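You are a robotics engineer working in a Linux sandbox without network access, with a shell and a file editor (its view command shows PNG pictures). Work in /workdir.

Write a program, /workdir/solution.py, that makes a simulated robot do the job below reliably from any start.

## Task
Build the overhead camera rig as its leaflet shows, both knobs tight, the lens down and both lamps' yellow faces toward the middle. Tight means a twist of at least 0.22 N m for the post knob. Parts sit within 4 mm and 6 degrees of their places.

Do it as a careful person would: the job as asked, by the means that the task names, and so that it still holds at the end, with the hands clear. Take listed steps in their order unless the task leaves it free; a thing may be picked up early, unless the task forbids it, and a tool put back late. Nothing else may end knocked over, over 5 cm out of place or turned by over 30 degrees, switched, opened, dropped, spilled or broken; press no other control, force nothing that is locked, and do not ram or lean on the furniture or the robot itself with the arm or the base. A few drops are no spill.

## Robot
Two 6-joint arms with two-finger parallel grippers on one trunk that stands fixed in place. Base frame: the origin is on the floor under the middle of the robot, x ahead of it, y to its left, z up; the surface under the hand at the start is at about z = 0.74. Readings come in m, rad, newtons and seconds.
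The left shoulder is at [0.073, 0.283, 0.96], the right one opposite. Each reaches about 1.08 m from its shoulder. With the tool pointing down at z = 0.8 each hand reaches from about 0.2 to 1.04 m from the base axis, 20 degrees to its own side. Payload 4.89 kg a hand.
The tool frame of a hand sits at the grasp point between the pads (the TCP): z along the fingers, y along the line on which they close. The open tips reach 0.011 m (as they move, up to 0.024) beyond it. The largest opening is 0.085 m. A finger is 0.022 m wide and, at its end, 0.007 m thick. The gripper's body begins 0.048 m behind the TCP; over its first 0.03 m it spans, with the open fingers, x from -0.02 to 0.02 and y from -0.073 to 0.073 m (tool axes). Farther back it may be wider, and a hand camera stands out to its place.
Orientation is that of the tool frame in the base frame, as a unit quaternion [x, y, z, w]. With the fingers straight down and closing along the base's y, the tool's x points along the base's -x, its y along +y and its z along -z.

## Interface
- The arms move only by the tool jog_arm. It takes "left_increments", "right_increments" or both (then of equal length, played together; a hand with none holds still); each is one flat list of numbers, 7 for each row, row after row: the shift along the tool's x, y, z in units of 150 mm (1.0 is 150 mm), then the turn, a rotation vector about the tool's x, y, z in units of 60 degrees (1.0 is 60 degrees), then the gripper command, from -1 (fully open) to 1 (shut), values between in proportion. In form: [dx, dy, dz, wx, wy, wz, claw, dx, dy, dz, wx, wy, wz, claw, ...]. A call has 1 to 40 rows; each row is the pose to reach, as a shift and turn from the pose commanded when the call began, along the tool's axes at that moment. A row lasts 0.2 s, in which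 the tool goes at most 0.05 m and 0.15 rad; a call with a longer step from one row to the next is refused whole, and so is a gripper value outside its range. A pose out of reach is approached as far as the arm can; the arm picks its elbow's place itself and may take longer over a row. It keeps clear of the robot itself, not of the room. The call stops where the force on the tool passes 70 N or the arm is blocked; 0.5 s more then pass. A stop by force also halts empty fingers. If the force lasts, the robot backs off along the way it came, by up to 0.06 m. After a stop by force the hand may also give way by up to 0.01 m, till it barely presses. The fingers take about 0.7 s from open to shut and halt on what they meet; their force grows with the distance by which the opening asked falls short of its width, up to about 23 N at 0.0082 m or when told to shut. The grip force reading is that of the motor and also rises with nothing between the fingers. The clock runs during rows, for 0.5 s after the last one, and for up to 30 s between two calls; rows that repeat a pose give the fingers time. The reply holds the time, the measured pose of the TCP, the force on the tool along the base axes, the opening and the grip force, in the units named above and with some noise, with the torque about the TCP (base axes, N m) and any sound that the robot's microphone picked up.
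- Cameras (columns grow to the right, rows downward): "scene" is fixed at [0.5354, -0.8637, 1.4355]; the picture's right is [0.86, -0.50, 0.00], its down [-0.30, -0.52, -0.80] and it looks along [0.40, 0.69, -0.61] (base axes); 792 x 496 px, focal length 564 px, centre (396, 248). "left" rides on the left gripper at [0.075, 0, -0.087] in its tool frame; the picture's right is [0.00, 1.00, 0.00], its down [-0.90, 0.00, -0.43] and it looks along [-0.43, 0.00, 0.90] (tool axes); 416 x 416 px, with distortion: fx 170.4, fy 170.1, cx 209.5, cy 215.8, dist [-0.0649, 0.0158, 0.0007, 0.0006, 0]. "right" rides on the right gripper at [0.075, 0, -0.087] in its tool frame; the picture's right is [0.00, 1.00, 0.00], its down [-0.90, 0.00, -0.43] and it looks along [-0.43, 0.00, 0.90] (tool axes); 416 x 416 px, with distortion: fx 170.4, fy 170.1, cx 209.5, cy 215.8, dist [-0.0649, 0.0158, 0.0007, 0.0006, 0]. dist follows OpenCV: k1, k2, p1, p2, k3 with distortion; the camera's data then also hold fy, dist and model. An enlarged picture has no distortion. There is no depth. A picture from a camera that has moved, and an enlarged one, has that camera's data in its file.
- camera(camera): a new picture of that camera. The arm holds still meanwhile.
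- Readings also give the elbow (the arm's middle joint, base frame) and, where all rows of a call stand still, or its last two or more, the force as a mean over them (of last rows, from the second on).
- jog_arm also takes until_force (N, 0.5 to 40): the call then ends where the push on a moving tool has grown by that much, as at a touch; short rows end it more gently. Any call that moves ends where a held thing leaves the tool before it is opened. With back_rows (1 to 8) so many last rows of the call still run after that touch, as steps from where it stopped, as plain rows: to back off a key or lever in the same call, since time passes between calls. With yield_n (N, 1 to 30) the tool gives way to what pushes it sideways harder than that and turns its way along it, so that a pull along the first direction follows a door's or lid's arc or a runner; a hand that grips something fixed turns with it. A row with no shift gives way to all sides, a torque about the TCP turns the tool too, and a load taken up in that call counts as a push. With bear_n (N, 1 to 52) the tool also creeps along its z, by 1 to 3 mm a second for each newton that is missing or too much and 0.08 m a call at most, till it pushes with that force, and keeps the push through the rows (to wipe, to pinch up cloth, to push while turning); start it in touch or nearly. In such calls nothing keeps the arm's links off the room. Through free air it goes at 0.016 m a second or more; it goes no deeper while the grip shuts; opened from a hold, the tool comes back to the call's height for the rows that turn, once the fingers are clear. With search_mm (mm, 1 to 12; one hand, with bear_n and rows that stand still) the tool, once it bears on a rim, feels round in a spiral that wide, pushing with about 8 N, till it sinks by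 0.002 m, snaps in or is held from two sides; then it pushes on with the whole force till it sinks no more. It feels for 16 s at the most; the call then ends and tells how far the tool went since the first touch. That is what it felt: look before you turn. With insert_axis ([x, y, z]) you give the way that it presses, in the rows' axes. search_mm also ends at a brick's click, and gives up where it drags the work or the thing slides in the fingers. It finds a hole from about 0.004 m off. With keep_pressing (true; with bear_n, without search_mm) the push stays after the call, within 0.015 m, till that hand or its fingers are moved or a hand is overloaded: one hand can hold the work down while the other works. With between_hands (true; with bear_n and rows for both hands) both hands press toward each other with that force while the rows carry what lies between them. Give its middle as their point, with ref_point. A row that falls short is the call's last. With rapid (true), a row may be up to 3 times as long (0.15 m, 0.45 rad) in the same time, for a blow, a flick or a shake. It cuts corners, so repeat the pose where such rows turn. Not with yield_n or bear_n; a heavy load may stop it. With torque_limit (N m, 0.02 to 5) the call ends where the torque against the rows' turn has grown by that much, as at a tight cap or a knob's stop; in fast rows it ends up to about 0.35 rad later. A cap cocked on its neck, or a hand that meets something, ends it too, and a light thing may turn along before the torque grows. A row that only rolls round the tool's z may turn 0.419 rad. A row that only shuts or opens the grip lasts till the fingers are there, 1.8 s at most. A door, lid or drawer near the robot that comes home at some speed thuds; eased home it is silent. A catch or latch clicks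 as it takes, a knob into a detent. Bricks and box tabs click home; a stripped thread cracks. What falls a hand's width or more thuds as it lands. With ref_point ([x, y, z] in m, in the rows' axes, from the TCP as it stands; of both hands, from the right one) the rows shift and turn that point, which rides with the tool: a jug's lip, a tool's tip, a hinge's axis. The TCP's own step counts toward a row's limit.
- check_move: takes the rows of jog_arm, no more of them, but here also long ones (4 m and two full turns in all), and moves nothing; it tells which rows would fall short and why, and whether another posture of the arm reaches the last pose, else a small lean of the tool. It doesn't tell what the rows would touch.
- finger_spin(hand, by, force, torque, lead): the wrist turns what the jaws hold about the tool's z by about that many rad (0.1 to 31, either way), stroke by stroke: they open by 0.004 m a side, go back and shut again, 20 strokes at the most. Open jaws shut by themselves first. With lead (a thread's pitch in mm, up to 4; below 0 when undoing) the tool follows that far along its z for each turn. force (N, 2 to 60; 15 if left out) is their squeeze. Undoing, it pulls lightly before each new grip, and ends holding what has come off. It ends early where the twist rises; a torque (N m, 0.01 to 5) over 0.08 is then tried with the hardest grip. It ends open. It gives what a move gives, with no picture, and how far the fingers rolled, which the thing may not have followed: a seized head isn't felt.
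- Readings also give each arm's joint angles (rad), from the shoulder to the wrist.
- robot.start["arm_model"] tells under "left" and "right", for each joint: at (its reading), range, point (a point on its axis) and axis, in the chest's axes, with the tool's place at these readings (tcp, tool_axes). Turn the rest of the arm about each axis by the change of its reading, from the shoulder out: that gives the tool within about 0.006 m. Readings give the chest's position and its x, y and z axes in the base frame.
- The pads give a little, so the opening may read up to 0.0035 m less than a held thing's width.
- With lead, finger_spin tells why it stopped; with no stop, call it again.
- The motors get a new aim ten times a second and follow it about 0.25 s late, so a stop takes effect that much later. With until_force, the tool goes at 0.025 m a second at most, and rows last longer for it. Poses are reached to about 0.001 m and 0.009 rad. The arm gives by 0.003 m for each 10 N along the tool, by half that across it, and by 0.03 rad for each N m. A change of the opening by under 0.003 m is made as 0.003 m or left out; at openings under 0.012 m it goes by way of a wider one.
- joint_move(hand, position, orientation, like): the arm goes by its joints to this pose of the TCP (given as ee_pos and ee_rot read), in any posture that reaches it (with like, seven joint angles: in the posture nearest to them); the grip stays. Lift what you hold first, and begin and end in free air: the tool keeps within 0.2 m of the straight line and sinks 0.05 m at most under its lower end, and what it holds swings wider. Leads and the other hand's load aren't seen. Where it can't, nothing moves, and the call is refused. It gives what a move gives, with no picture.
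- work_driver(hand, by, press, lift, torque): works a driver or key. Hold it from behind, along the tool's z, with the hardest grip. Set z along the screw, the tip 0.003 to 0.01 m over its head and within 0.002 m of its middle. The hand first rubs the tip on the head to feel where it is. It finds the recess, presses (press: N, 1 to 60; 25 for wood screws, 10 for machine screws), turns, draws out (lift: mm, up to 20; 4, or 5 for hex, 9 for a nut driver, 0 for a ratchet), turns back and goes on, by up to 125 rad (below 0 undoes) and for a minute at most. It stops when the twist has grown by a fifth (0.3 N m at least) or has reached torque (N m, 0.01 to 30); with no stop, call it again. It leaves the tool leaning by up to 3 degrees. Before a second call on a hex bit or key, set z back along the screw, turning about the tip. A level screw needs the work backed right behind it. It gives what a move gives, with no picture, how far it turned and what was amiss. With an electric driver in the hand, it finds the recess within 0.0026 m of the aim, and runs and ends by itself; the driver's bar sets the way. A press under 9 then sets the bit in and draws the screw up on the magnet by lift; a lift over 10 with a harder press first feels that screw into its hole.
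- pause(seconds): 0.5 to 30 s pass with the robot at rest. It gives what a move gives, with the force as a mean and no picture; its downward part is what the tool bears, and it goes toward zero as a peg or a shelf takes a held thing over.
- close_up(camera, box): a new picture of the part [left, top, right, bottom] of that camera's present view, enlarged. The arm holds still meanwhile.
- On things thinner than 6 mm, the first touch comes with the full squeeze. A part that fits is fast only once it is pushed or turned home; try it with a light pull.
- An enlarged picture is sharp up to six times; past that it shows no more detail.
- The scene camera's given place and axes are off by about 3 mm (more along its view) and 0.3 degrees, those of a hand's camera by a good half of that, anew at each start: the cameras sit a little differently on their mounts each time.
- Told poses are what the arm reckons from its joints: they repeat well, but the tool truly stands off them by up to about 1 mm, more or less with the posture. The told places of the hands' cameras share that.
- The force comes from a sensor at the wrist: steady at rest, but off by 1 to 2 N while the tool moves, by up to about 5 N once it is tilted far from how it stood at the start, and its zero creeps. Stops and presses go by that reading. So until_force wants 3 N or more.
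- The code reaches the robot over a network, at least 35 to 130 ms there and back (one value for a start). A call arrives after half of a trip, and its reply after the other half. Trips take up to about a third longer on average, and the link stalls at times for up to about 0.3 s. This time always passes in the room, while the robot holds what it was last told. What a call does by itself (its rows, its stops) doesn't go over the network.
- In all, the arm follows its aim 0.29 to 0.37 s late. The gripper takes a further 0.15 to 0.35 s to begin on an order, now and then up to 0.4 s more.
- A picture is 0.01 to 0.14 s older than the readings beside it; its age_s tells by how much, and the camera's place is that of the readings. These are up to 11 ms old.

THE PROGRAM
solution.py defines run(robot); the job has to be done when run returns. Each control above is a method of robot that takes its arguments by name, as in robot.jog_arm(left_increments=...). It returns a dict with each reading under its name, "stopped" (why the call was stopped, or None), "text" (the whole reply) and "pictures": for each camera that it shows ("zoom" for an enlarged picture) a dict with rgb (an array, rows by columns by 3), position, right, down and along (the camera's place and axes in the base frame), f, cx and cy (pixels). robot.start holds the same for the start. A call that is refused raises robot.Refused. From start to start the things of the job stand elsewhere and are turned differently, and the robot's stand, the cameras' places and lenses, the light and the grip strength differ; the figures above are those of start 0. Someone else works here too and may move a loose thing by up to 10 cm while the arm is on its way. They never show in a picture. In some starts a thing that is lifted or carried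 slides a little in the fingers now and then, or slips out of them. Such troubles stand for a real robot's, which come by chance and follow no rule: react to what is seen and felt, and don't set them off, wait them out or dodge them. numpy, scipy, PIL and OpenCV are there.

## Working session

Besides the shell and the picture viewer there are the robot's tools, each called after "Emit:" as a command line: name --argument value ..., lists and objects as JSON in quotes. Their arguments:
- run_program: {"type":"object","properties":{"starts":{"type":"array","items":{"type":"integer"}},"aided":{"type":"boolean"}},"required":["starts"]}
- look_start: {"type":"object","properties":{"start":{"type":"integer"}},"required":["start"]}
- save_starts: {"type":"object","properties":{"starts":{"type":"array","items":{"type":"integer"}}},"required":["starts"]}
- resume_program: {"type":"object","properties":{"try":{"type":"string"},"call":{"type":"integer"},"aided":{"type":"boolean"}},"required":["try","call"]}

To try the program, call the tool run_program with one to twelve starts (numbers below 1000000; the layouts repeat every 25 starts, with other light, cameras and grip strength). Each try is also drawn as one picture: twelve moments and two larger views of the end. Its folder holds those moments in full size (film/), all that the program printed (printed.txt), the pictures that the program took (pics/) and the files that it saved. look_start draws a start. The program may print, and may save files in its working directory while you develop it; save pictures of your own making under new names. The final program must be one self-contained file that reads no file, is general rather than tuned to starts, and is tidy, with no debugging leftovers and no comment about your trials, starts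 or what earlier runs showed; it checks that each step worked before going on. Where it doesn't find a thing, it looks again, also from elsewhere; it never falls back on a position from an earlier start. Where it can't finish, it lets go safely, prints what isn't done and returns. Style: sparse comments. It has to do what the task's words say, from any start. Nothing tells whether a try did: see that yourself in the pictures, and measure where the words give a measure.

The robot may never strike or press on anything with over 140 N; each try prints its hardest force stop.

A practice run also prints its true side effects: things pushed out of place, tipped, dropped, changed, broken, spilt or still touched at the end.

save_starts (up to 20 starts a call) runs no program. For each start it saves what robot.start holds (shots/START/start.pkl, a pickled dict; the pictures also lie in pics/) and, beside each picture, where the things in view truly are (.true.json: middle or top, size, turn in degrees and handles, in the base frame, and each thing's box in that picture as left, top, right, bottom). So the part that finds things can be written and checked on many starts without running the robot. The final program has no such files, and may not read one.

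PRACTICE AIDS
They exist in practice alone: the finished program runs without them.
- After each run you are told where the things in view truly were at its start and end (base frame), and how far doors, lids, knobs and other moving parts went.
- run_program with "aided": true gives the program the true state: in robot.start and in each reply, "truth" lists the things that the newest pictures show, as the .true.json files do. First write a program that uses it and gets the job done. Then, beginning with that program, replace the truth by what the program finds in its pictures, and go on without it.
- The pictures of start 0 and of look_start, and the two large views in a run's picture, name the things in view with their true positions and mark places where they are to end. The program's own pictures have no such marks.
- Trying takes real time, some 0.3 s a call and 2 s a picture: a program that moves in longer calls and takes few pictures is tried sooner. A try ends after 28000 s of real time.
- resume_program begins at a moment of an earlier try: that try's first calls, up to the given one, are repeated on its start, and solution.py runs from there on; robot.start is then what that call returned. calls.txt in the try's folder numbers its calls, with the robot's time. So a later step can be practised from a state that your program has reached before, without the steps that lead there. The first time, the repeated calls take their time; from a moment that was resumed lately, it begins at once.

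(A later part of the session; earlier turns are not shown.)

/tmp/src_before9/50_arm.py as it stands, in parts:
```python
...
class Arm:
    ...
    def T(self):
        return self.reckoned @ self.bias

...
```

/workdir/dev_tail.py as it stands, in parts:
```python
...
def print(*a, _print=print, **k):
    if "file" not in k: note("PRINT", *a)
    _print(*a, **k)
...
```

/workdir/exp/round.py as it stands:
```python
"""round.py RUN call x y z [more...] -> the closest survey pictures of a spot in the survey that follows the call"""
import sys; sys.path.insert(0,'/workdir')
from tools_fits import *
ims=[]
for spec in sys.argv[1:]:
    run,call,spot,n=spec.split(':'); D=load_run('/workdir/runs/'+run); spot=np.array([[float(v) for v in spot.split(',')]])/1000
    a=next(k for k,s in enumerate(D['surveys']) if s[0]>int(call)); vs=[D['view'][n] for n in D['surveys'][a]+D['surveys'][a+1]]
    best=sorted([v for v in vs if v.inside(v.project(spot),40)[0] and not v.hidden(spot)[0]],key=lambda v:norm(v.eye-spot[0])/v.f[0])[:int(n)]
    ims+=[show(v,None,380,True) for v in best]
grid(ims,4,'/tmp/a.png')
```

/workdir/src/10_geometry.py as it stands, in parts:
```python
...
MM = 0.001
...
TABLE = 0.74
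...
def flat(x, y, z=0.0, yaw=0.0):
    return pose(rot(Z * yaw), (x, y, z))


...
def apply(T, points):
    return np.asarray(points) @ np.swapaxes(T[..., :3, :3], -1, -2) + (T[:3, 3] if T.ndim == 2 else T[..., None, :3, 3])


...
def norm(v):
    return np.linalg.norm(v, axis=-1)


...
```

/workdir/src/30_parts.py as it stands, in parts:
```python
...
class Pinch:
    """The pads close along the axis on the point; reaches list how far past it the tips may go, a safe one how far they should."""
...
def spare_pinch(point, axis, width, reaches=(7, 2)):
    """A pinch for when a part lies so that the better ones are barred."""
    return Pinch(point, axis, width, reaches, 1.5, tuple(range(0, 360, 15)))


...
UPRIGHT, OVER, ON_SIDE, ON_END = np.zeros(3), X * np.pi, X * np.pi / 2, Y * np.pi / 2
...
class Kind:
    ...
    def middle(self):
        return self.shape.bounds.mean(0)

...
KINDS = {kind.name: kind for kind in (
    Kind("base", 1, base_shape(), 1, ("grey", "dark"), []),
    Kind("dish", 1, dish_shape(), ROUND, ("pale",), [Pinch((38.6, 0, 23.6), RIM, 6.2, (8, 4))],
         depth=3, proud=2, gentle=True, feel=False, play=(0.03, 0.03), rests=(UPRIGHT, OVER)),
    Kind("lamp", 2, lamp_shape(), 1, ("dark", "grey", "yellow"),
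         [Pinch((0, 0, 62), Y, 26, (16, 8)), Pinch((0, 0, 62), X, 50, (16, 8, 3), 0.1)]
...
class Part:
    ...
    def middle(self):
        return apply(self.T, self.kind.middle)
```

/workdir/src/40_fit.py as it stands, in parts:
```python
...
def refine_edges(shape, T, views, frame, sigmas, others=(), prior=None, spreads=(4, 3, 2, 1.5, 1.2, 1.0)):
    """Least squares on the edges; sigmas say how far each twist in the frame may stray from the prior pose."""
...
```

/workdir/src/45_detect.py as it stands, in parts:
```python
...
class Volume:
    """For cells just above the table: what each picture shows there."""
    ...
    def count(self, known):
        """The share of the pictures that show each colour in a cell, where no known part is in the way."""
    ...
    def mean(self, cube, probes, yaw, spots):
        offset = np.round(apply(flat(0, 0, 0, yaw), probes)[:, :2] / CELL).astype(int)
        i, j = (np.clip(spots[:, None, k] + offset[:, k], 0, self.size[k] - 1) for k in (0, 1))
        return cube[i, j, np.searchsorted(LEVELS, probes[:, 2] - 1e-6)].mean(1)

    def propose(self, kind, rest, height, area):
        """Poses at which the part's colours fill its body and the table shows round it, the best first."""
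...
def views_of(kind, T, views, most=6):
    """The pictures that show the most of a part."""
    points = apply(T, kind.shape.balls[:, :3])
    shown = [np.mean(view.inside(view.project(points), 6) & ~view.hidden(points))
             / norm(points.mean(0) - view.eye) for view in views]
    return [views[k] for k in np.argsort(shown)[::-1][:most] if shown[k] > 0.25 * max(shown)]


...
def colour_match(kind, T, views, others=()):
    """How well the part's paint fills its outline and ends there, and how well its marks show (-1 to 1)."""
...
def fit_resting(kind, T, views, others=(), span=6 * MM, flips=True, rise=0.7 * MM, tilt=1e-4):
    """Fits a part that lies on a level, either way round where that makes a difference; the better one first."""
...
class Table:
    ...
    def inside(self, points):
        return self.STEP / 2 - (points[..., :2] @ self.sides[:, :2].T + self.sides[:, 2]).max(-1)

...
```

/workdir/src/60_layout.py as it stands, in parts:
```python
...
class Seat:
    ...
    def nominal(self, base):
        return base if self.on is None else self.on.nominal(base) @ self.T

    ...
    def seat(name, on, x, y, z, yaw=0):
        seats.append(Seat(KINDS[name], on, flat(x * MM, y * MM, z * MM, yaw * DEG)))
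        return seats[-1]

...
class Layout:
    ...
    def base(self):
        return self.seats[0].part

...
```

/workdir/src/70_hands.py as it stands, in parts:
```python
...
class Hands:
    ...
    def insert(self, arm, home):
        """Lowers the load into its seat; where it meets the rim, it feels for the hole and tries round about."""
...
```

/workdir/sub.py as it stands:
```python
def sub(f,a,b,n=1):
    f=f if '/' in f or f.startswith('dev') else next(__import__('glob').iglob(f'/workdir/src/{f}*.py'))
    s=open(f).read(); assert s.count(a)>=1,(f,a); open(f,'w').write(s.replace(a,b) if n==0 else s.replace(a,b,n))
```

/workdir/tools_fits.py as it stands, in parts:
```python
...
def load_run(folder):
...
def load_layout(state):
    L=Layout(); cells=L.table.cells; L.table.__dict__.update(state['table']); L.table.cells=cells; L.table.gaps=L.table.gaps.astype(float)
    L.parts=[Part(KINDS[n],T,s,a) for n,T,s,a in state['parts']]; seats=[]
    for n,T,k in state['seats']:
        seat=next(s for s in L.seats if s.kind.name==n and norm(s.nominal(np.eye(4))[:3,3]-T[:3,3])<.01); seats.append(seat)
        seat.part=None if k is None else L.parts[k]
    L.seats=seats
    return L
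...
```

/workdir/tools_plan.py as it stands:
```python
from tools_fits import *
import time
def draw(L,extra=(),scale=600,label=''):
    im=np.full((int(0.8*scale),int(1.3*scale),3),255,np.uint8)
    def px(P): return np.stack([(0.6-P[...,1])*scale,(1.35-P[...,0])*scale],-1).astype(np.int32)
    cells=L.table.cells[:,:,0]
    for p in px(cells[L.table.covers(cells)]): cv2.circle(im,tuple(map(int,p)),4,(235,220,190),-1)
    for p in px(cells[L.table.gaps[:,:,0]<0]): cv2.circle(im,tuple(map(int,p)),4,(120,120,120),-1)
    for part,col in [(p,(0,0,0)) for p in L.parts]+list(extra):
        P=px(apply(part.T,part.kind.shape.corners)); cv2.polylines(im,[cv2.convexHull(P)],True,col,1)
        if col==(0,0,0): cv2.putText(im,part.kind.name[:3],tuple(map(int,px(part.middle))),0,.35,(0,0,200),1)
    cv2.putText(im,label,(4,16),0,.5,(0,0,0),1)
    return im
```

```bash
cd /workdir && sed -n '1,12p;76,135p' runs/043_start218/log.txt | cut -c1-170 | grep -vE "load|loose|last|grip|probe|fixed" ; ls runs/043_start218 | head; python3 - <<'E'
import pickle,numpy as np
k=pickle.load(open('/workdir/exp/../known.pkl','rb')) if False else None
E
find . -name "known.pkl" | head -2; grep -l "found 1[0-4]" runs/0[34]*/log.txt | head -20
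```

```text
[48] found 14
[94] rough []
[94] found []
[94] BLOCKER bar 4.0099
[115]   set down -0.0006 [ 0.  -0.4 -2.4]
[331] DROP hood 18 20 low 136 [ 726.  -260.4  876.3]
[332] TEXT ['heard: thud, thud, thud']
[335] PRINT Trouble: the hood has left the fingers
[384] gone windscreen 0.0
[384] base seen 0.57 [-0.2  0.1  0.4  0.  -0.  -6.6]
[384] dish seen 0.59 [ 0.2 -0.5  1.9]
[384] at seat hood 0.29 1416 0.01
[384] at seat hood 0.23 1712 0.0
[384] rough [('windscreen', np.float64(0.54), array([ 615.5, -206.1,  762.2]), array([-0., -0.,  1.])), ('microphone', np.float64(0.25), array([ 685.1, -641.9,  773.8]), 
[414] at seat hood 0.13 1222 0.02
[414] at seat hood 0.23 1712 0.0
[414] found [('windscreen', np.float64(0.53), array([ 616.4, -205.3,  760.8]), array([0., 0., 1.])), ('microphone', np.float64(0.42), array([ 685.3, -642. ,  772.8]), arr
[460] base seen 0.5 [-0.   0.4  1.2  0.   0.  -2.5]
[460] dish seen 0.55 [-0.1  0.2  2.6]
[460] at seat hood 0.28 1707 0.0
[460] at seat hood 0.27 1646 0.01
[460] rough []
[470] at seat hood 0.18 1150 0.03
[470] at seat hood 0.27 1646 0.01
[470] found []
[470] MOUNT hood 0.15 -1 lean [10, 10] t 802.8
[502]   VERIFY hood 0.75 [ 0.1  0.  -0.9] 0.2
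[502] PRINT Trouble: the hood is not found
[548] gone microphone 0.28
[548] base seen 0.53 [-1.6  0.4 -1.  -0.   0.  -5. ]
[548] dish seen 0.59 [0.9 1.  1.1]
[548] at seat hood 0.37 1509 0.03
[548] rough [('hood', np.float64(0.23), array([1002.2, -125.4,  756. ]), array([0., 1., 0.])), ('microphone', np.float64(0.28), array([ 684.9, -640.9,  772.8]), array([ 0
[582] at seat hood 0.37 1509 0.03
[582] found [('microphone', np.float64(0.47), array([ 685.3, -642.1,  772.9]), array([0., 0., 1.]))]
[628] gone microphone 0.26
[628] base seen 0.62 [ 0.1 -0.4  1.  -0.   0.  -2.6]
[628] dish seen 0.57 [ 0.4 -0.6  1.9]
[628] at seat hood 0.23 1740 0.0
[628] rough [('microphone', np.float64(0.26), array([ 685.4, -642. ,  773.6]), array([ 0., -0.,  1.]))]
[658] at seat hood 0.23 1740 0.0
[658] found [('microphone', np.float64(0.42), array([ 685.2, -642.1,  772.8]), array([0., 0., 1.]))]
[658] PRINT Trouble: the hood is not found
[704] base seen 0.5 [ 0.   0.1  1.2  0.   0.  -4.2]
[704] dish seen 0.57 [-0.3  0.1  2.3]
[704] at seat hood 0.27 1645 0.01
[704] rough []
[714] at seat hood 0.27 1645 0.01
[714] found []
[760] gone microphone 0.26
[760] base seen 0.53 [-1.4  0.3 -0.6 -0.   0.  -5.1]
[760] dish seen 0.6 [0.8 0.8 1.2]
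[760] at seat hood 0.37 1508 0.04
[760] rough [('hood', np.float64(0.22), array([1002.1, -125.5,  756. ]), array([0., 1., 0.]))]
[784] at seat hood 0.37 1508 0.04
[784] found [('microphone', np.float64(0.41), array([ 685.4, -642. ,  772.6]), array([0., 0., 1.]))]
calls.txt
film
film.png
fits.pkl
log.txt
pics
printed.txt
solution.py
./scenes/known.pkl
runs/043_start218/log.txt
```

```bash
cd /workdir && python3 exp/round.py 043_start218:0:685,-642,773:4 043_start218:340:685,-642,773:4 && echo ok
```

```text
ok
```

View /tmp/a.png

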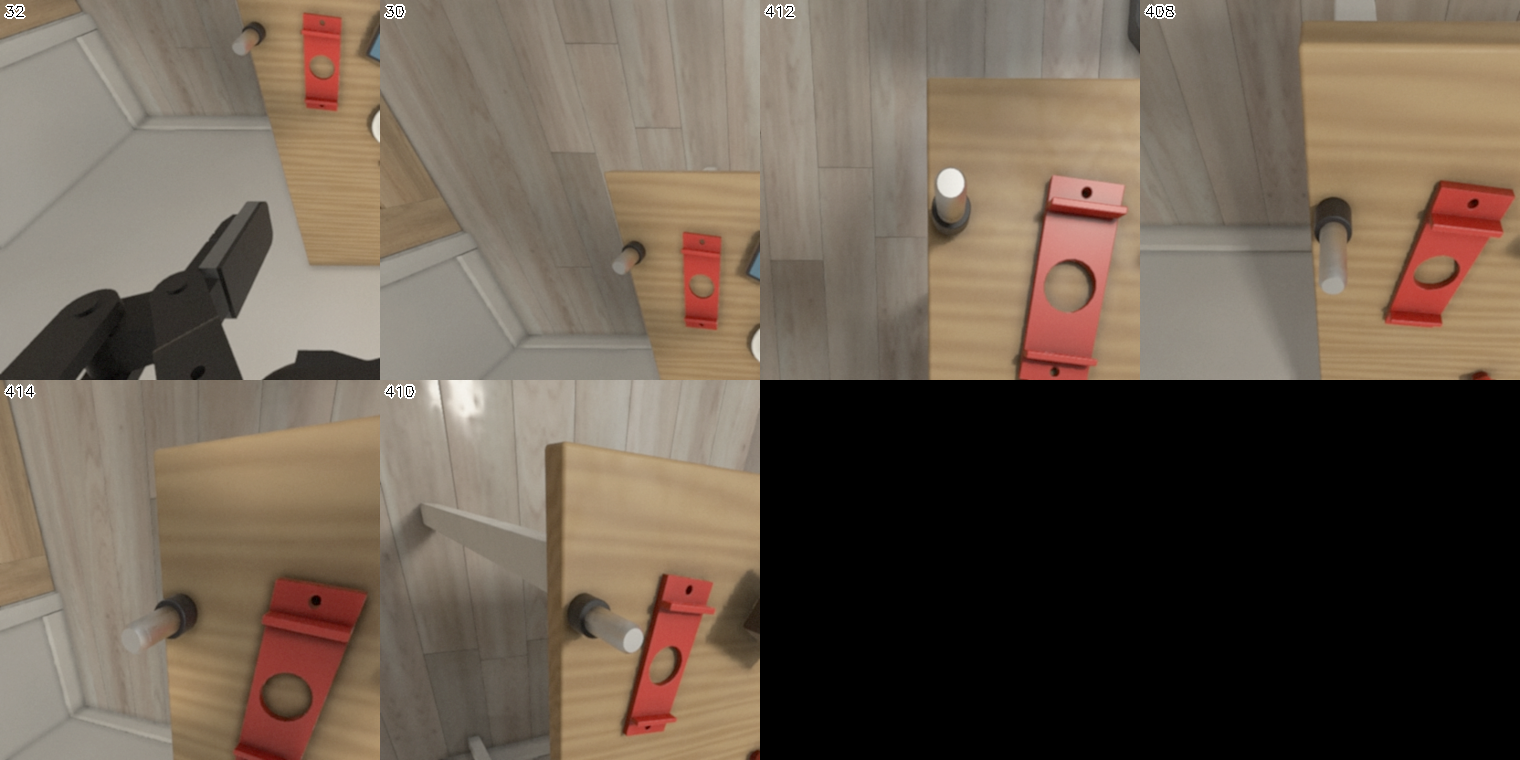

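```bash
cd /workdir && cat > /tmp/t.py <<'E'
import sys; sys.path.insert(0,'/workdir')
from tools_fits import *
K=pickle.load(open('scenes/known.pkl','rb'))
print(type(K), list(K)[:3] if isinstance(K,dict) else len(K))
D=load_run('runs/043_start218')
c=sorted(D['states'])[3]; L=load_layout(D['states'][c])
kind=KINDS['microphone']; T=flat(.6853,-.642,TABLE)
for a in range(0,10,2):
    vs=[D['view'][n] for n in D['surveys'][a]+D['surveys'][a+1]][:32]
    best=views_of(kind,T,vs); others=[p.body for p in L.parts]
    p=fit_resting(kind,T,best,others)[0]
    f=refine_edges(kind.shape,p.T,best,p.T,[MM]*3+[.001]*3,others)
    V=Volume(vs,L.table,[]); V.count(L.parts); P=V.propose(kind,UPRIGHT,*V.floors[0])
    print(a,len(best),round(p.score,2),round(f.score,2),np.round(colour_match(kind,p.T,best,others),2),len(P),[k for k,U in enumerate(P) if norm(U[:3,3]-T[:3,3])<.015], L.table.inside(T[:3,3]))
E
python3 /tmp/t.py 2>&1 | tail -12; sed -n 1,30p exp/landings.py | cut -c1-200
```

```text
<class 'dict'> [0, 1, 2]
0 4 0.34 0.7 [0.89 0.51 0.2 ] 43 [] 0.012999999999999897
2 1 0.28 0.55 [0.98 0.44 0.54] 32 [] 0.012999999999999897
4 6 0.25 0.56 [0.85 0.49 0.29] 13 [0] 0.012999999999999897
6 4 0.35 0.71 [0.89 0.5  0.33] 35 [] 0.012999999999999897
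8 1 0.28 0.56 [0.95 0.45 0.54] 33 [12] 0.012999999999999897
"""random landings along the carry, for each kind and rest: can the part be brought to its seat"""
import sys; sys.path.insert(0,'/workdir')
from tools_plan import *
import dev_common as C, time
from tools_fits import load_run, load_layout
N=int(sys.argv[1]); states=[]
for s in (1069,1026,1084,1078,1039,1046,110):
    states+=list(pickle.load(open(f'/workdir/runs/042_start{s}/fits.pkl','rb'))['states'].values())
def fits(L,part,others,room):
    P=apply(part.T,part.kind.shape.corners)
    return gap_between(part,others)>room and L.table.covers(P,0).all() and L.table.clutter(P).min()>room
def landing(name,r,n):
    kind=KINDS[name]; idx=list(KINDS).index(name); rng=np.random.default_rng([idx,r,n])
    good=[st for st in states if len(st['parts'])==15 and all((k is not None)==(list(KINDS).index(m)<idx) for m,T,k in st['seats'] if m!=name) and any(m==name and k is None for m,T,k in st['seats'])]
    L=load_layout(good[rng.integers(len(good))]); part=next(p for p in L.loose if p.kind is kind); home=part.middle.copy()
    goal=L.seat_for(part).nominal(L.base.T)[:3,3]; yaw=yaw_of(part.T) if abs(part.T[2,2])>.9 else rng.uniform(0,7)
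    spot=home[:2]+rng.uniform(.1,1)*(goal-home)[:2]+rng.normal(0,.03,2); yaw=rng.uniform(0,7) if name!='bar' else yaw+rng.normal(0,.15)
    for k in range(3000):
        part.T=flat(*(spot+rng.normal(0,.0001*k,2)),TABLE,yaw+rng.normal(0,.0004*k))@kind.resting(kind.rests[r])
        if fits(L,part,L.besides(part),0.001): return L,part
def solve(L,part):
    word=''
    for _ in range(8):
        seat=L.seat_for(part); carry=L.direct(part,seat)
        if carry.cost<3: return word+'.'
        moved,st=part,L.staging(part,seat)
        if not st.carries and np.isfinite(carry.cost): return word+'m'
        if not st.carries: moved,st=L.clearing(part)
        if not st.carries:
            nd=L.nudge(part)
```

```bash
cd /workdir && cat > /tmp/t.py <<'E'
import sys; sys.path.insert(0,'/workdir')
from tools_fits import *
K=pickle.load(open('scenes/known.pkl','rb'))
print(type(K[0]), K[0].keys() if isinstance(K[0],dict) else len(K[0]))
for s in range(25):
    L=load_layout(K[s])
    r=sorted((L.table.inside(apply(p.T,p.kind.shape.corners)).min(),p.kind.name,np.round(p.middle[:2]*1000)) for p in L.parts if True) if False else sorted([(float(L.table.inside(apply(p.T,p.kind.shape.corners)).min()),p.kind.name,*np.round(p.middle[:2]*1000).astype(int).tolist()) for p in L.parts])
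    print(s,[(round(a*1000),*b) for a,*b in r[:3]], [(round(a*1000),*b) for a,*b in r if b[0]=='microphone'])
E
python3 /tmp/t.py 2>&1 | tail -28 | cut -c1-200; grep -n "found\b" runs/032_start18/log.txt | head -3; cat dev_detect.py | head -40; cat exp/load_pics.py exp/degrade.py | cut -c1-200
```

```text
<class 'dict'> dict_keys(['parts', 'table', 'seats', 'arms'])
0 [(22, 'windscreen', 852, -515), (40, 'knob', 1081, -496), (46, 'camera', 672, -353)] [(54, 'microphone', 662, -258)]
1 [(31, 'bar', 678, -68), (32, 'microphone', 739, -510), (39, 'camera', 681, -329)] [(32, 'microphone', 739, -510)]
2 [(73, 'windscreen', 686, -434), (80, 'bar', 704, -81), (99, 'knob', 894, -536)] [(136, 'microphone', 744, -329)]
3 [(31, 'dish', 950, -481), (32, 'camera', 706, -484), (61, 'post', 750, 341)] [(67, 'microphone', 675, -338)]
4 [(26, 'windscreen', 639, -248), (41, 'post', 733, 161), (43, 'hood', 668, 88)] [(99, 'microphone', 731, -543)]
5 [(22, 'hood', 639, 119), (46, 'cradle', 802, -436), (50, 'camera', 698, -345)] [(109, 'microphone', 919, -433)]
6 [(35, 'knob', 649, -573), (42, 'camera', 684, -437), (42, 'microphone', 650, -178)] [(42, 'microphone', 650, -178)]
7 [(17, 'lamp', 640, -23), (34, 'post', 725, 345), (47, 'knob', 821, -490)] [(194, 'microphone', 921, -348)]
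8 [(6, 'camera', 631, -201), (22, 'lamp', 644, 257), (85, 'bar', 708, -109)] [(93, 'microphone', 701, -390)]
9 [(21, 'hood', 648, 33), (22, 'lamp', 640, -52), (37, 'camera', 685, -386)] [(64, 'microphone', 680, -478)]
10 [(27, 'camera', 672, -342), (30, 'post', 721, 358), (37, 'lamp', 648, -104)] [(171, 'microphone', 1015, -371)]
11 [(43, 'camera', 689, -294), (47, 'lamp', 669, 257), (60, 'bar', 709, -34)] [(61, 'microphone', 669, -393)]
12 [(34, 'windscreen', 849, -603), (49, 'knob', 663, -463), (62, 'microphone', 670, -555)] [(62, 'microphone', 670, -555)]
13 [(16, 'lamp', 638, -94), (23, 'post', 715, 173), (41, 'knob', 829, -596)] [(47, 'microphone', 690, -595)]
14 [(8, 'microphone', 616, -291), (31, 'windscreen', 664, -456), (59, 'camera', 683, -269)] [(8, 'microphone', 616, -291)]
15 [(28, 'cradle', 669, -253), (30, 'hood', 643, 244), (41, 'windscreen', 654, -405)] [(149, 'microphone', 1066, -393)]
16 [(-25, 'cradle', 713, -427), (13, 'microphone', 671, -151), (28, 'windscreen', 941, -459)] [(13, 'microphone', 671, -151)]
17 [(7, 'camera', 644, -320), (17, 'windscreen', 630, -52), (39, 'post', 729, 384)] [(216, 'microphone', 908, -276)]
18 [(-1, 'microphone', 684, -643), (20, 'windscreen', 633, -230), (23, 'lamp', 643, -160)] [(-1, 'microphone', 684, -643)]
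19 [(22, 'camera', 668, -345), (25, 'lamp', 641, 2), (45, 'lamp', 664, 190)] [(61, 'microphone', 801, -481)]
20 [(17, 'dish', 836, -494), (31, 'lamp', 654, 298), (42, 'microphone', 650, -357)] [(42, 'microphone', 650, -357)]
21 [(39, 'camera', 685, -311), (46, 'knob', 671, -491), (46, 'windscreen', 918, -491)] [(143, 'microphone', 1065, -399)]
22 [(-10, 'knob', 625, -560), (18, 'lamp', 640, 133), (22, 'knob', 635, -427)] [(86, 'microphone', 722, -506)]
23 [(-36, 'cradle', 702, -513), (18, 'camera', 696, -340), (30, 'lamp', 695, 100)] [(64, 'microphone', 938, -528)]
24 [(38, 'microphone', 646, -188), (44, 'camera', 726, -471), (53, 'post', 744, 350)] [(38, 'microphone', 646, -188)]
1:[48] found 15
139:[534] found [('knob', np.float64(0.58), array([ 963.1, -370.6,  749.9]), array([ 0., -0.,  1.])), ('microphone', np.float64(0.45), array([ 684.6, -642.8,  773. ]), array([ 0., -0.,  1.]))]
from dev_common import *
import time
P=pickle.load(open('true_poses.pkl','rb'))
for s in map(int,sys.argv[1:]):
    t0=time.time();V=load_survey(s)
    wanted=[k for k in KINDS.values() for _ in range(k.count)]
    table=Table();table.map_outline(V);found=detect(V,table,wanted,[]);table.map_clutter(V,found);out=[]
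    for p in found:
        kind=p.kind
        d,T0=min(((norm(apply(T0,kind.middle)-p.middle),T0) for n,T0,_,_ in P[s] if n==kind.name),key=lambda r:r[0])
        a=min(norm(rotvec((inverse(T0@S)@p.T)[:3,:3])) for S in kind.symmetries)
        out.append(f"{kind.name[:4]}{p.score:.2f}"+(f"!{d*1000:.0f}mm" if d>.003 else '')+(f"!{a/DEG:.0f}deg" if a>.06 and kind.turns!=ROUND else ''))
    print(s,f'{time.time()-t0:.0f}s',len(found),' '.join(out),round(table.front,2),round(table.back,2))
    H=(table.gaps<0).sum(2)
    im=np.dstack([np.where(H>0,60+H*5,0),table.covers(table.cells[:,:,0])*40,H*0]).astype(np.uint8)
    im=cv2.resize(im[::-1,::-1],None,fx=4,fy=4,interpolation=0)
    for p in found:
        for b in apply(p.T,p.kind.shape.balls[:,:3]): cv2.circle(im,(int((.675-b[1])*400),int((1.335-b[0])*400)),2,(100,200,255),-1)
    cv2.imwrite(f'pics/map{s}.png',im[...,::-1])
    pickle.dump(([(p.kind.name,p.T) for p in found],table.__dict__),open(f'/tmp/scene{s}.pkl','wb'))
from dev_common import *
import json, os
def load_pics(run, first=0, last=10**6):
    """Views from a final-build run's pics: list of (number, View), mounts calibrated from the first picture of each arm."""
    d=f'/workdir/runs/{run}/pics/'
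    def pic(name):
        p=json.load(open(d+name+'.json')); p['rgb']=cv2.imread(d+name+'.png')[...,::-1]; return p
    out=[]
    for f in sorted(glob.glob(d+'*_zoom.json')):
        n=int(os.path.basename(f).split('_')[0])
        if first<=n<=last: out.append((n,pic(os.path.basename(f)[:-5])))
    return out,{h:pic('000_'+h) for h in HANDS}
def survey_views(run):
    pics,start=load_pics(run,0,60)
    pics=pics[:34]; V=[]
    for h,own in zip(('left','right'),(pics[:17],pics[17:34])):
        s=View(start[h],h)
        # start tool is vertical; the mount's told place is (0.075,0,-0.087)
        R=DOWN.T@s.told[:3,:3]
        told_mount=pose(R,(0.075,0,-0.087))
        v=View(own[0][1],h);T=v.told@inverse(told_mount)
        f=fit_edges(pad_edges(85.3),T,[v],T,[.007]*3+[0]*3,[.004]*3+[.001]*3)
        mount=inverse(f.T)@v.told if f.score>.45 else told_mount
        W=[]
        for n,p in own[1:]:
            v=View(p,h);T=v.told@inverse(told_mount);v.T=T@mount;v.blinds=[(hand_shape(85),T)];v.tool=T;W.append(v)
        w=wood_tone(W)
        for v in W: v.wood=w
        V+=W
    return V
PAL=np.array([[200,150,80],[255,0,0],[255,255,0],[0,0,255],[255,255,255],[128,128,128],[0,0,0]],np.uint8)
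import sys; sys.path[:0]=['/workdir','/workdir/exp']
import load_pics as LP
from load_pics import *
rng=np.random.default_rng(1)
def gain(g): return lambda a: a*np.array(g)
D={'warm':gain((1.2,1,.85)),'cool':gain((.82,1,1.2)),'green':gain((.88,1.08,.88)),'dark':gain((.55,.55,.55)),'bright':gain((1.45,)*3),
   'blur':lambda a: cv2.GaussianBlur(a,(0,0),1.5),'grain':lambda a: a+rng.normal(0,6,a.shape)}
orig=LP.load_pics
for run in sys.argv[1].split(','):
    ref=None
    for name,f in [('plain',lambda a:a),*D.items()]:
        if len(sys.argv)>2 and name not in sys.argv[2].split(',')+['plain']: continue
        def lp(r,a,b):
            pics,start=orig(r,a,b)
            for n,p in pics: p['rgb']=np.clip(f(p['rgb'].astype(np.float32)),0,255).astype(np.uint8)
            return pics,start
        LP.load_pics=lp
        V=LP.survey_views(run)
        table=Table();table.map_outline(V)
        found=detect(V,table,[k for k in KINDS.values() for _ in range(k.count)],[]);table.map_clutter(V,found)
        ref=ref or found
        off=[(p.kind.name,*min((apart(p.kind,p.T,q.T) for q in ref if q.kind is p.kind),default=(9,9))) for p in found]
        print(run,name,len(found),'min',[(p.kind.name[:4],round(float(p.score),2)) for p in sorted(found,key=lambda p:p.score)[:2]],'off',[(n,round(d*1000),round(a/DEG)) for n,d,a in off if d>.004 or 
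```

```bash
cd /workdir && cat > /tmp/e.py <<'E'
from sub import sub
sub('60','''            places = [part.middle for part in self.parts if part.kind is seat.kind]
            return list(KINDS).index(seat.kind.name), -norm(seat.nominal(self.base.T)[:3, 3] - np.mean(places, axis=0))
''','''            ways = [part.middle - seat.nominal(self.base.T)[:3, 3] for part in self.parts if part.kind is seat.kind]
            return list(KINDS).index(seat.kind.name), -np.sum(np.square(ways))
''')
sub('80','SURVEY_CHANGES = ((0, 0, 0), (-0.03, 0.05, 20), (0.0, -0.05, -20))','SURVEY_CHANGES = ((0, 1, 0), (-0.03, 1.3, 20), (0, 1.12, -20))')
sub('80','dx, dy, turn = SURVEY','dx, spread, turn = SURVEY')
sub('80','np.array([x + dx, y + dy, 1.15])','np.array([x + dx, y * spread, 1.15])')
E
PYTHONPATH=. python3 /tmp/e.py; sed -n 30,80p exp/landings.py | cut -c1-220; cat exp/drop.py; cat tools_plan.py | head -40 | cut -c1-200
```

```text
            nd=L.nudge(part)
            if not np.isfinite(nd.cost): return word+'X'
            part.T=nd.swing@part.T; word+='d' if getattr(nd,'press',0) else 'n'; continue
        word+='c' if moved is not part else 'P' if len(st.carries)==2 else 's'; moved.T=st.place
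    return word+'X'
if __name__=='__main__':
  for name in sys.argv[2].split(','):
    for r in range(len(KINDS[name].rests)):
        t=time.time(); out=[]
        for n in range(N):
            got=landing(name,r,n); out.append(solve(*got) if got else '?')
        print(name,r,' '.join(out),f'{time.time()-t:.0f}s',flush=True)

# dev: lets go of some parts once, anywhere in the carry
DROPPED = set()
_bring = Job.bring
_chance = np.random.default_rng(time.time_ns() % 1000003)
DROP_KINDS = set(_chance.choice([k for k in KINDS if k != "base"], 3, replace=False))
def _br(self, arm, T, height, support=None):
    part = arm.load
    if support is not None and part.kind.name not in DROPPED and part.kind.name in DROP_KINDS:
        DROPPED.add(part.kind.name)
        cost, U, opening = self.way_to_put(arm, T, height, support)
        tools = np.array([shifted(U, Z * (height + extra)) @ inverse(arm.held) for extra in (0.035, 0.02, 0.008, 0)])
        allowed = self.space(arm).allows(tools, 0.0)
        rows = Router(self.space(arm), arm.T, tools[allowed.argmax() if allowed.any() else -1]).rows()
        n = int(_chance.integers(len(rows) // 4, len(rows)))
        arm.play(rows[:n + 1] + [rows[n]] * 2)
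        U = arm.T @ arm.held
        note("DROP", part.kind.name, n, len(rows), "low", round((outline_of(Part(part.kind, U))[:, 2].min() - TABLE) * 1000), U[:3, 3] * 1000)
        arm.claw = float(np.clip(1 - 2 * (arm.width + 0.012) / OPEN, -1, 1))
        arm.play([arm.T] * 6)
        arm.play([backed(arm.T, 0.02)] + [backed(arm.T, 0.04)] * 3)
        arm.grip()
        self.check_load(arm)
    return _bring(self, arm, T, height, support)
Job.bring = _br
from tools_fits import *
import time
def draw(L,extra=(),scale=600,label=''):
    im=np.full((int(0.8*scale),int(1.3*scale),3),255,np.uint8)
    def px(P): return np.stack([(0.6-P[...,1])*scale,(1.35-P[...,0])*scale],-1).astype(np.int32)
    cells=L.table.cells[:,:,0]
    for p in px(cells[L.table.covers(cells)]): cv2.circle(im,tuple(map(int,p)),4,(235,220,190),-1)
    for p in px(cells[L.table.gaps[:,:,0]<0]): cv2.circle(im,tuple(map(int,p)),4,(120,120,120),-1)
    for part,col in [(p,(0,0,0)) for p in L.parts]+list(extra):
        P=px(apply(part.T,part.kind.shape.corners)); cv2.polylines(im,[cv2.convexHull(P)],True,col,1)
        if col==(0,0,0): cv2.putText(im,part.kind.name[:3],tuple(map(int,px(part.middle))),0,.35,(0,0,200),1)
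    cv2.putText(im,label,(4,16),0,.5,(0,0,0),1)
    return im
```

```bash
cd /workdir && cat src/35_kinematics.py src/20_shape.py; cat exp/virtual.py | cut -c1-220
```

```text
# ---------------------------------------------------------------- the arm's build
# Joints: heading, shoulder, elbow, then the tool's pitch, sideways lean and roll.

UPPER, FORE, OFFSET, WRIST, TOOL = 0.425, 0.392, 0.134, 0.1, 0.242
LONGEST = 0.804
OPEN = 0.085
DOWN = np.diag([-1.0, 1.0, -1.0])


def shoulder(side):
    return np.array([0.06, side * 0.42, 0.96])


def heading_axes(heading):
    c, s = np.cos(heading), np.sin(heading)
    return np.stack([c, s, 0 * c], axis=-1), np.stack([-s, c, 0 * c], axis=-1)


def solve_joints(side, T):
    """Joints for tool poses, and by how much each pose lies within comfortable reach (below zero: not at all)."""
    x, z = T[..., :3, 0], T[..., :3, 2]
    wrist = T[..., :3, 3] - TOOL * z - shoulder(side)
    out = np.sqrt(np.maximum(wrist[..., 0] ** 2 + wrist[..., 1] ** 2 - OFFSET ** 2, 1e-6))
    heading = np.arctan2(wrist[..., 1], wrist[..., 0]) + side * np.arctan2(OFFSET, out)
    ahead, left = heading_axes(heading)
    lean = np.arcsin(np.clip(np.sum(z * left, axis=-1), -1, 1))
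    pitch = np.arctan2(np.sum(z * ahead, axis=-1), -z[..., 2])
    back = -np.cos(pitch)[..., None] * ahead - np.sin(pitch)[..., None] * Z
    roll = np.arctan2(np.sum(x * np.cross(z, back), axis=-1), np.sum(x * back, axis=-1))
    far, high = out - WRIST * np.cos(pitch), wrist[..., 2] - WRIST * np.sin(pitch)
    span = np.hypot(far, high)
    elbow = np.arccos(np.clip((span ** 2 - UPPER ** 2 - FORE ** 2) / (2 * UPPER * FORE), -1, 1))
    lift = np.arctan2(far, high) - np.arctan2(FORE * np.sin(elbow), UPPER + FORE * np.cos(elbow))
    spare = np.min([LONGEST - span, span - 0.25, far - 0.1, 0.2 * (168 * DEG - np.abs(roll)),
                    0.2 * (65 * DEG - np.abs(lean)), 0.2 * (pitch + 70 * DEG), 0.2 * (100 * DEG - pitch)], axis=0)
    return np.stack([heading, lift, elbow, pitch, lean, roll], axis=-1), spare


def forward(side, q):
    """Tool poses, and balls that cover the links behind the gripper."""
    ahead, left = heading_axes(q[..., 0])
    _, lift, elbow, pitch, lean, roll = np.moveaxis(q[..., None], -2, 0)
    first = shoulder(side) + UPPER * (np.sin(lift) * ahead + np.cos(lift) * Z)
    second = first + FORE * (np.sin(lift + elbow) * ahead + np.cos(lift + elbow) * Z)
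    link = np.cos(pitch) * ahead + np.sin(pitch) * Z
    z = np.cos(lean) * (np.sin(pitch) * ahead - np.cos(pitch) * Z) + np.sin(lean) * left
    x = -np.cos(roll) * link - np.sin(roll) * np.cross(z, link)
    third = second - side * OFFSET * left
    wrist = third + WRIST * link
    T = np.zeros(q.shape[:-1] + (4, 4))
    T[..., :3, :] = np.stack([x, np.cross(z, x), z, wrist + TOOL * z], axis=-1)
    T[..., 3, 3] = 1
    centres = [first + (second - first) * t for t in (0, 0.3, 0.5, 0.7, 0.85)]
    centres += [second + side * left * d for d in (0.025, -0.025, -0.08)]
    centres += [third + link * d for d in (-0.025, 0.03)] + [wrist + z * d for d in (-0.025, 0.02, 0.06)]
    return T, np.stack(centres, axis=-2)


LINK_RADII = np.array([0.08, 0.06, 0.06, 0.06, 0.06] + [0.08] * 3 + [0.06] * 2 + [0.052] * 3)


def tip(width):
    """How far the fingertips stand beyond the TCP."""
    return np.sqrt(0.0575 ** 2 - (0.037 - (0.0853 - width) / 2) ** 2) - 0.033


@lru_cache
def hand_balls(width_mm):
    half, end = width_mm / 2, tip(width_mm * MM) / MM
    balls = []
    for k in (-1, 1):
        balls += [(x, k * (half + 3.5), end - 3.5, 3.5) for x in (-7.5, 0, 7.5)]
        balls += [(x, k * (half + 7), end - back, 7) for x in (-5, 5) for back in (12, 22, 32)]
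        balls += [(x, k * (half + 19), end - 49, 14) for x in (-5, 5)]
        balls += [(0, k * (half * 0.7 + 26), -55, 20), (0, k * 50, -82, 24), (0, k * 20, -68, 20)]
    balls += [(0, 0, -68, 20), (0, 0, -95, 38), (0, 0, -125, 41), (0, 0, -155, 43)]
    balls += [(82, 0, -102, 23), (58, 0, -118, 20), (-42, 0, -100, 20), (-42, 0, -117, 20)]
    return np.array(balls) * MM


@lru_cache
def hand_shape(width_mm):
    half, end = width_mm / 2, tip(width_mm * MM) / MM
    shape = Shape().box(22, 24, -75, -47, edges=False).lathe([(34, -62), (39, -75), (39, -125)], n=16)
    for k in (-1, 1):
        shape.box(11.3, 7.3, end - 38, end + 0.5, 0, k * (half + 7), edges=False)
        shape.prism(rectangle(19, 18, end - 37, 0, k * (half + 16)), rectangle(20, 35, -75, 0, k * 40), edges=False)
    return shape


def pad_edges(width_mm):
    shape, end = Shape(), tip(width_mm * MM) / MM
    for k in (-1, 1):
        face, back, root = k * width_mm / 2, k * (width_mm / 2 + 6.6), end - 37.3
        shape.line([[11, face, end - 4], [11, face, root], [-11, face, root], [-11, face, end - 4]], False, 0.6)
        shape.line([[11, back, end - 4], [11, back, root], [11, face, root]], False, 0.6)
        shape.line([[7, face, end], [-7, face, end]], False, 0.6)
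    return shape


# ---------------------------------------------------------------- shapes (made in mm, kept in m)

def circle(radius, z, x=0.0, y=0.0, n=40):
    a = np.arange(n) * 2 * np.pi / n
    return np.stack([x + radius * np.cos(a), y + radius * np.sin(a), np.full(n, float(z))], axis=1)


def rectangle(hx, hy, z, x=0.0, y=0.0):
    return np.array([[x + i * hx, y + j * hy, z] for i, j in ((1, 1), (-1, 1), (-1, -1), (1, -1))], float)


class Solid:
    def __init__(self, corners, rounded=False, turned=False):
        self.corners = np.asarray(corners, float) * MM
        self.rounded = rounded
        planes = ConvexHull(self.corners).equations
        self.planes = planes[np.unique(planes.round(5), axis=0, return_index=True)[1]]
        self.middle = (self.corners.min(0) + self.corners.max(0)) / 2
        self.half = self.corners.max(0) - self.middle
        self.fillet = self.half[0] if turned else 0.0
        self.radius = norm(self.corners - self.middle).max()

    def distance(self, points):
        """Signed distance to the upright box or cylinder round the solid."""
        q = np.abs(points - self.middle) - self.half
        x, y, z = q[..., 0] + self.fillet, q[..., 1] + self.fillet, q[..., 2]
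        side = np.hypot(np.maximum(x, 0), np.maximum(y, 0)) + np.minimum(np.maximum(x, y), 0) - self.fillet
        return np.hypot(np.maximum(side, 0), np.maximum(z, 0)) + np.minimum(np.maximum(side, z), 0)

    def balls(self):
        radius = min(self.half.min(), 8 * MM)
        axes = [np.linspace(-h, h, int(np.ceil(2 * h / (15 * MM) - 0.05)) + 1) if h > MM else [0.0]
                for h in self.half - radius]
        grid = np.array(list(itertools.product(*axes)))
        if self.fillet > radius:
            grid[:, :2] *= np.minimum(1, (self.fillet - radius) / np.maximum(norm(grid[:, :2]), 1e-9))[:, None]
        return np.hstack([grid + self.middle, np.full((len(grid), 1), radius)])

    def hides(self, eye, points, skin):
        rays = points - eye
        along = np.clip(rays @ (self.middle - eye) / np.sum(rays * rays, axis=1), 0, 1)
        near = np.flatnonzero(norm(eye + along[:, None] * rays - self.middle) < self.radius + abs(skin))
        hidden = np.zeros(len(points), bool)
        if len(near):
            start = self.planes[:, :3] @ eye + self.planes[:, 3] + skin
            slope = rays[near] @ self.planes[:, :3].T
            slope[np.abs(slope) < 1e-9] = 1e-9
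            t = -start / slope
            hidden[near] = np.where(slope < 0, t, 0).max(1) < np.where(slope > 0, t, 1).min(1).clip(max=1)
        return hidden


class Shape:
    """Convex solids, which hide and collide, and the sharp or painted edges that pictures show."""

    def __init__(self):
        self.solids = []
        self.points = np.zeros((0, 3))
        self.tangents = np.zeros((0, 3))
        self.facings = np.zeros((0, 3))

    def line(self, corners, closed=True, step=1.2, facing=0):
        """Adds an edge; with facing it shows only from its right (1) or its left (-1)."""
        corners = np.asarray(corners, float)
        if closed:
            corners = np.vstack([corners, corners[:1]])
        run = np.concatenate([[0], np.cumsum(norm(np.diff(corners, axis=0)))])
        count = max(2, int(run[-1] / step))
        at = (np.arange(count) + 0.5) * run[-1] / count
        k = np.searchsorted(run, at) - 1
        tangents = unit(corners[k + 1] - corners[k])
        self.points = np.vstack([self.points, (corners[k] + tangents * (at - run[k])[:, None]) * MM])
        self.tangents = np.vstack([self.tangents, tangents])
        self.facings = np.vstack([self.facings, facing * np.cross(tangents, Z)])
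        return self

    def hole(self, radius, z0, z1, x=0.0):
        return self.line(circle(radius, z0, x)).line(circle(radius, z1, x))

    def prism(self, *rings, edges=True):
        self.solids.append(Solid(np.vstack(rings)))
        if edges:
            for ring in rings:
                self.line(ring)
            for corners in zip(*rings):
                self.line(corners, closed=False)
        return self

    def box(self, hx, hy, z0, z1, x=0.0, y=0.0, edges=True):
        return self.prism(rectangle(hx, hy, z0, x, y), rectangle(hx, hy, z1, x, y), edges=edges)

    def soft_box(self, hx, hy, z0, z1, r):
        steps = np.linspace(0, np.pi / 2, 4)
        octant = np.unique(np.round([[np.cos(a) * np.cos(b), np.sin(a) * np.cos(b), np.sin(b)]
                                     for a in steps for b in steps], 6), axis=0)
        corner = octant * r + [hx - r, hy - r, (z1 - z0) / 2 - r]
        corners = np.vstack([corner * s for s in itertools.product((-1, 1), repeat=3)])
        self.solids.append(Solid(corners + [0, 0, (z0 + z1) / 2], rounded=True))
        return self

    def lathe(self, profile, x=0.0, y=0.0, n=40):
        self.solids.append(Solid(np.vstack([circle(r, z, x, y, n) for r, z in profile]), rounded=True, turned=True))
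        return self

    def edges(self, eye):
        """Edge points and their tangents for an eye in the shape's frame, outlines included."""
        shown = np.sum((eye - self.points) * self.facings, axis=1) >= 0
        points, tangents = [self.points[shown]], [self.tangents[shown]]
        for solid in self.solids:
            if not solid.rounded:
                continue
            ahead = unit(solid.middle - eye)
            across = unit(np.cross(ahead, X if abs(ahead[0]) < 0.8 else Y))
            rays = solid.corners - eye
            seen = rays @ np.stack([across, np.cross(ahead, across)], axis=1) / (rays @ ahead)[:, None]
            hull = solid.corners[cv2.convexHull((seen * 1000).astype(np.float32), returnPoints=False)[:, 0]]
            outline = Shape().line(hull / MM)
            points.append(outline.points)
            tangents.append(outline.tangents)
        return np.vstack(points), np.vstack(tangents)

    def hides(self, eye, points, skin=0.3 * MM):
        hidden = np.zeros(len(points), bool)
        for solid in self.solids:
            hidden |= solid.hides(eye, points, skin)
        return hidden

    def distance(self, points):
        return np.min([solid.distance(points) for solid in self.solids], axis=0)

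    @cached_property
    def balls(self):
        return np.vstack([solid.balls() for solid in self.solids])

    @cached_property
    def core(self):
        return max(self.solids, key=lambda solid: solid.half.prod())

    @cached_property
    def bounds(self):
        return np.array([self.corners.min(0), self.corners.max(0)])

    @cached_property
    def corners(self):
        return np.vstack([self.points[::20]] + [solid.corners for solid in self.solids])
"""offline kinematic rehearsal of the whole job: virtual.py first last [drop chance] [v]   (seeds < 25: known layouts)"""
import sys,time,os; sys.path.insert(0,'/workdir'); os.environ['OMP_NUM_THREADS']=os.environ['OPENBLAS_NUM_THREADS']='1'
import dev_common as C
from tools_plan import *
import traceback
KNOWN=pickle.load(open('/workdir/scenes/known.pkl','rb'))
START=pickle.load(open('/workdir/shots/0/start.pkl','rb'))
def gap(part,others): b=part.kind.shape.balls; return gap_to_parts(apply(part.T,b[:,:3]),b[:,3],others)
def fits(L,part,others,room):
    P=apply(part.T,part.kind.shape.corners)
    return gap(part,others)>room and L.table.covers(P,5*MM).all() and L.table.clutter(P).min()>room
def make(seed):
    rng=np.random.default_rng(seed)
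    if seed<25: L=load_layout(KNOWN[seed]); return L.table,L.parts,rng
    while True:
        L=load_layout(KNOWN[rng.choice(list(KNOWN))]); dx=L.table.front-0.59; parts=[]; U=rng.uniform
        for name in 'base bar post post cradle camera dish lamp lamp hood hood knob knob microphone windscreen'.split():
            kind=KINDS[name]; along=rng.random()<0.08
            for _ in range(300):
                if name=='base': x,y,a=(U(.95,1.02),U(-.15,-.05),U(170,190)) if along else (U(.83,.9),U(-.16,-.03),U(-98,-82))
                elif name=='bar': x,y,a=U(.68,.76),U(-.26,-.03),U(-100,-80)+180*rng.integers(2)
                elif name=='post': x,y,a=U(.72,.92),U(.15,.38),U(-35,35)
                elif name in('lamp','hood'): x,y,a=U(.64,.98),U(-.1,.42),U(0,360)
                else: x,y,a=U(.63,1.08 if name!='camera' or seed>=5000 else .92),U(-.57,-.1),U(0,360)
                p=Part(kind,flat(x+dx*U(.5,1),y,TABLE,a*DEG)@kind.resting(kind.rests[0]))
                if fits(L,p,parts,0.017): parts.append(p); break
            else: break
        if len(parts)==15: return L.table,parts,rng
class Robot:
    class Refused(Exception): pass
    def __init__(self):
        self.start=dict(START); self.now={k:v for k,v in START.items()}; self.job=None; self.lowest=1; self.now['t']=0
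    def jog_arm(self,**kw):
        now=self.now=dict(self.now,stopped=None)
        for arm in self.job.arms.values():
            rows=kw.get(arm.name+'_increments')
            if rows is None: continue
            rows=np.reshape(rows,(-1,7)); Ts=arm.reckoned@twist(rows[:,:6]*np.repeat([0.15,np.pi/3],3)); T=Ts[-1]
            q,spare=solve_joints(arm.side,Ts)
            if spare.min()<-0.011: self.job.flags.add(f'reach{spare.min()*1000:.0f}')
            now[arm.name+'_ee_pos']=T[:3,3]; now[arm.name+'_ee_rot']=Rotation.from_matrix(T[:3,:3]).as_quat()
            now[arm.name+'_grip_width']=max((1-rows[-1,6])/2*OPEN,self.job.between[arm.side])
            now['t']+=0.2*len(rows)+0.5
        return now
class Virtual(Job):
    def setup(self,seed,drops,verbose):
        self.layout.table,self.truth,self.rng=make(seed); self.flags=set(); self.between={1:0,-1:0}; self.drops=drops; self.trail=[]; self.verbose=verbose
        for arm in self.arms.values():
            arm.picture=lambda box:None
    def survey(self):
        L=self.layout; self.withdraw()
        if len(L.rig)==1: L.seats[0].part=None
        for p in self.truth:
            if p not in L.parts:
                if hasattr(p,'fate'): p.T=p.fate; del p.fate
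                L.parts.append(p)
        L.seats[0].part=bases_among(L.parts)[0]
    def measure_loose(self,arm,part,tool):
        self.stereo(arm,[tool],part,outline_of(part),12*MM); return True
    def measure_fixed(self,arm,part,tools,site,radius,doubt=False):
        points=apply(part.T,part.kind.shape.corners); points=points[norm(points-site)<radius]
        self.stereo(arm,tools,part,points[::1+len(points)//40],8*MM); return Fit(part.T,1)
    def check_load(self,arm):
        part=arm.load; part.T=arm.T@arm.held
        if not arm.holds: raise Trouble(f'the {part.kind.name} has left the fingers')
        return False
    def bring(self,arm,T,height,support=None):
        part=arm.load
        if self.rng.random()<self.drops and part.kind.name!='dish':
            self.trail.append('D:'+part.kind.name[:3])
            for k in range(500):
                rests=[r for r in part.kind.rests if round(norm(r)/DEG) not in (78,72)]
                rest=rests[self.rng.integers(len(rests))]
                part.fate=flat(*(part.middle[:2]+self.rng.normal(0,.05,2)),TABLE,self.rng.uniform(0,7))@part.kind.resting(rest)
                if fits(self.layout,Part(part.kind,part.fate),self.layout.besides(part),0.001): break
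            self.trail[-1]+=str(part.kind.rest_of(part.fate))
            self.between[arm.side]=0; self.link.readings[arm.name+'_grip_width']=0
            self.check_load(arm)
        return Job.bring(self,arm,T,height,support)
    def close_in(self,arm,part,goal):
        self.go(arm,backed(goal)); arm.look(padded(outline_of(part),8*MM)); arm.glide(goal)
        self.between[arm.side]=30.8*MM if part.kind.name=='base' else self.next_width
    def seize(self,arm,part,grip,width):
        self.next_width=width; return Job.seize(self,arm,part,grip,width)
    def lower(self,arm,by,force): arm.glide(shifted(arm.T,-Z*5*MM))
    def let_go(self,arm,*a): self.between[arm.side]=0; Job.let_go(self,arm,*a)
    def drop_off(self,arm):
        part=arm.load; self.trail.append('DROPOFF'); rest=part.kind.rests[part.kind.rest_of(part.T)]
        part.fate=next(self.layout.free_places(part,part.T,self.layout.besides(part),rest))[1]; self.layout.forget(part); self.let_go(arm,OPEN)
    def insert(self,arm,home): arm.glide(home@inverse(arm.held))
    def tighten(self,arm,home,proud): arm.load=None; return True
    def drag(self,goal,hands): Job.drag(self,goal,hands); self.between={1:0,-1:0}
C.fit_resting=lambda kind,T,*a,**k:[Part(kind,T,1)]
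def rehearse(seed,drops=0.0,verbose=False):
    robot=Robot(); t=time.time(); printed=[]
    def factory(r):
        job=robot.job=Virtual(r); job.setup(seed,drops,verbose); return job
    def note(*a):
        if verbose and not str(a[0]).startswith('  '): print(*a)
        if a[0] in('BLOCKER','FETCH','STAGE','CLEAR','PASS','LEANER','NUDGE'): robot.job.trail.append(a[0][0]+':'+a[1][:3]+'?'*(a[1][-1]=='?'))
        if a[0]=='MOUNT' and a[2]>2: robot.job.trail.append(f'M:{a[1][:3]}{a[2]}')
        if 'File "' in str(a[0]) and not robot.job.flags: print(str(a[0])[-420:]); robot.job.flags.add('BUG')
    def say(*a):
        if verbose: print(*a)
        printed.append(' '.join(map(str,a))); robot.job.trail.append('['+printed[-1].replace('Trouble: ','').replace('the ','')[:44]+']')
    C.note,C.print,C.traceback=note,say,traceback; real=C.Job; C.Job=factory
    try: C.run(robot)
    finally: C.Job=real
    ok=printed[-1].startswith('The rig')
    trail=[k+(f'x{n}' if n>1 else '') for k,n in ((k,len(list(g))) for k,g in itertools.groupby(robot.job.trail[:-1]))]
    for n in (2,3,4):
        k=0
        while k+2*n<=len(trail):
            if trail[k:k+n]==trail[k+n:k+2*n]: del trail[k:k+n]
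            else: k+=1
    print(seed,'ok' if ok else 'FAIL',f'{time.time()-t:.0f}s',' '.join(t for t in trail if 'has left' not in t)[:330],*robot.job.flags,flush=True)
    return robot.job
if __name__=='__main__':
    seeds=list(KNOWN) if sys.argv[1]=='known' else [int(s) for s in sys.argv[1].split(',') if s] if ',' in sys.argv[1] else range(*map(int,sys.argv[1].split(':')))
    for seed in seeds:
        job=rehearse(seed,float(sys.argv[2]) if len(sys.argv)>2 else 0,len(sys.argv)>3)
        if len(sys.argv)>3:
            L=Layout(); L.table,L.parts,_=make(seed); grid([draw(L,scale=450),draw(job.layout,scale=450)],2,'/tmp/o.png')
```

```bash
cd /workdir && cat > /tmp/e.py <<'E'
from sub import sub
sub('30','''

ROUND = 24
''','''

def wall_pinch(y, z):
    """One finger goes into the lens hole, the other beside the plate."""
    return Pinch((0, y, z), Y, 10.4, (z - 0.4, z - 2.4, z - 4.4), 2.0, (-20, -10, 0, 10, 20))


ROUND = 24
''')
sub('30','''+ [spare_pinch((x, 0, 5), Y, 50, (4.6, 1)) for x in (-50, 50)],''','''+ [spare_pinch((x, 0, 5), Y, 50, (4.6, 1)) for x in (-50, 50)] + [wall_pinch(y, 5) for y in (-19.8, 19.8)],''')
sub('30','''+ [Pinch((50.5, 0, 15), X, 5, (4, 2, 0), 2.0)],''','''+ [Pinch((50.5, 0, 15), X, 5, (4, 2, 0), 2.0), wall_pinch(19.8, 4)],''')
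E
PYTHONPATH=. python3 /tmp/e.py; export OMP_NUM_THREADS=1; (timeout 500 python3 exp/landings.py 16 bar > /tmp/a.txt 2>&1 & timeout 500 python3 exp/landings.py 16 cradle > /tmp/b.txt 2>&1; wait); cat /tmp/a.txt /tmp/b.txt | cut -c1-200 | tail
```

```text
bar 0 . . . . n. . . . s. . . X . . s. . 14s
bar 1 P. P. X P. P. P. P. P. P. P. P. P. P. P. P. P. 53s
cradle 0 s. . . X . . . . . X . . . . . . 17s
cradle 1 ssssssssX P. sP. P. sP. ssssssssX P. P. P. P. ssssssssX ssssssssX X P. ssssssssX X 385s
```

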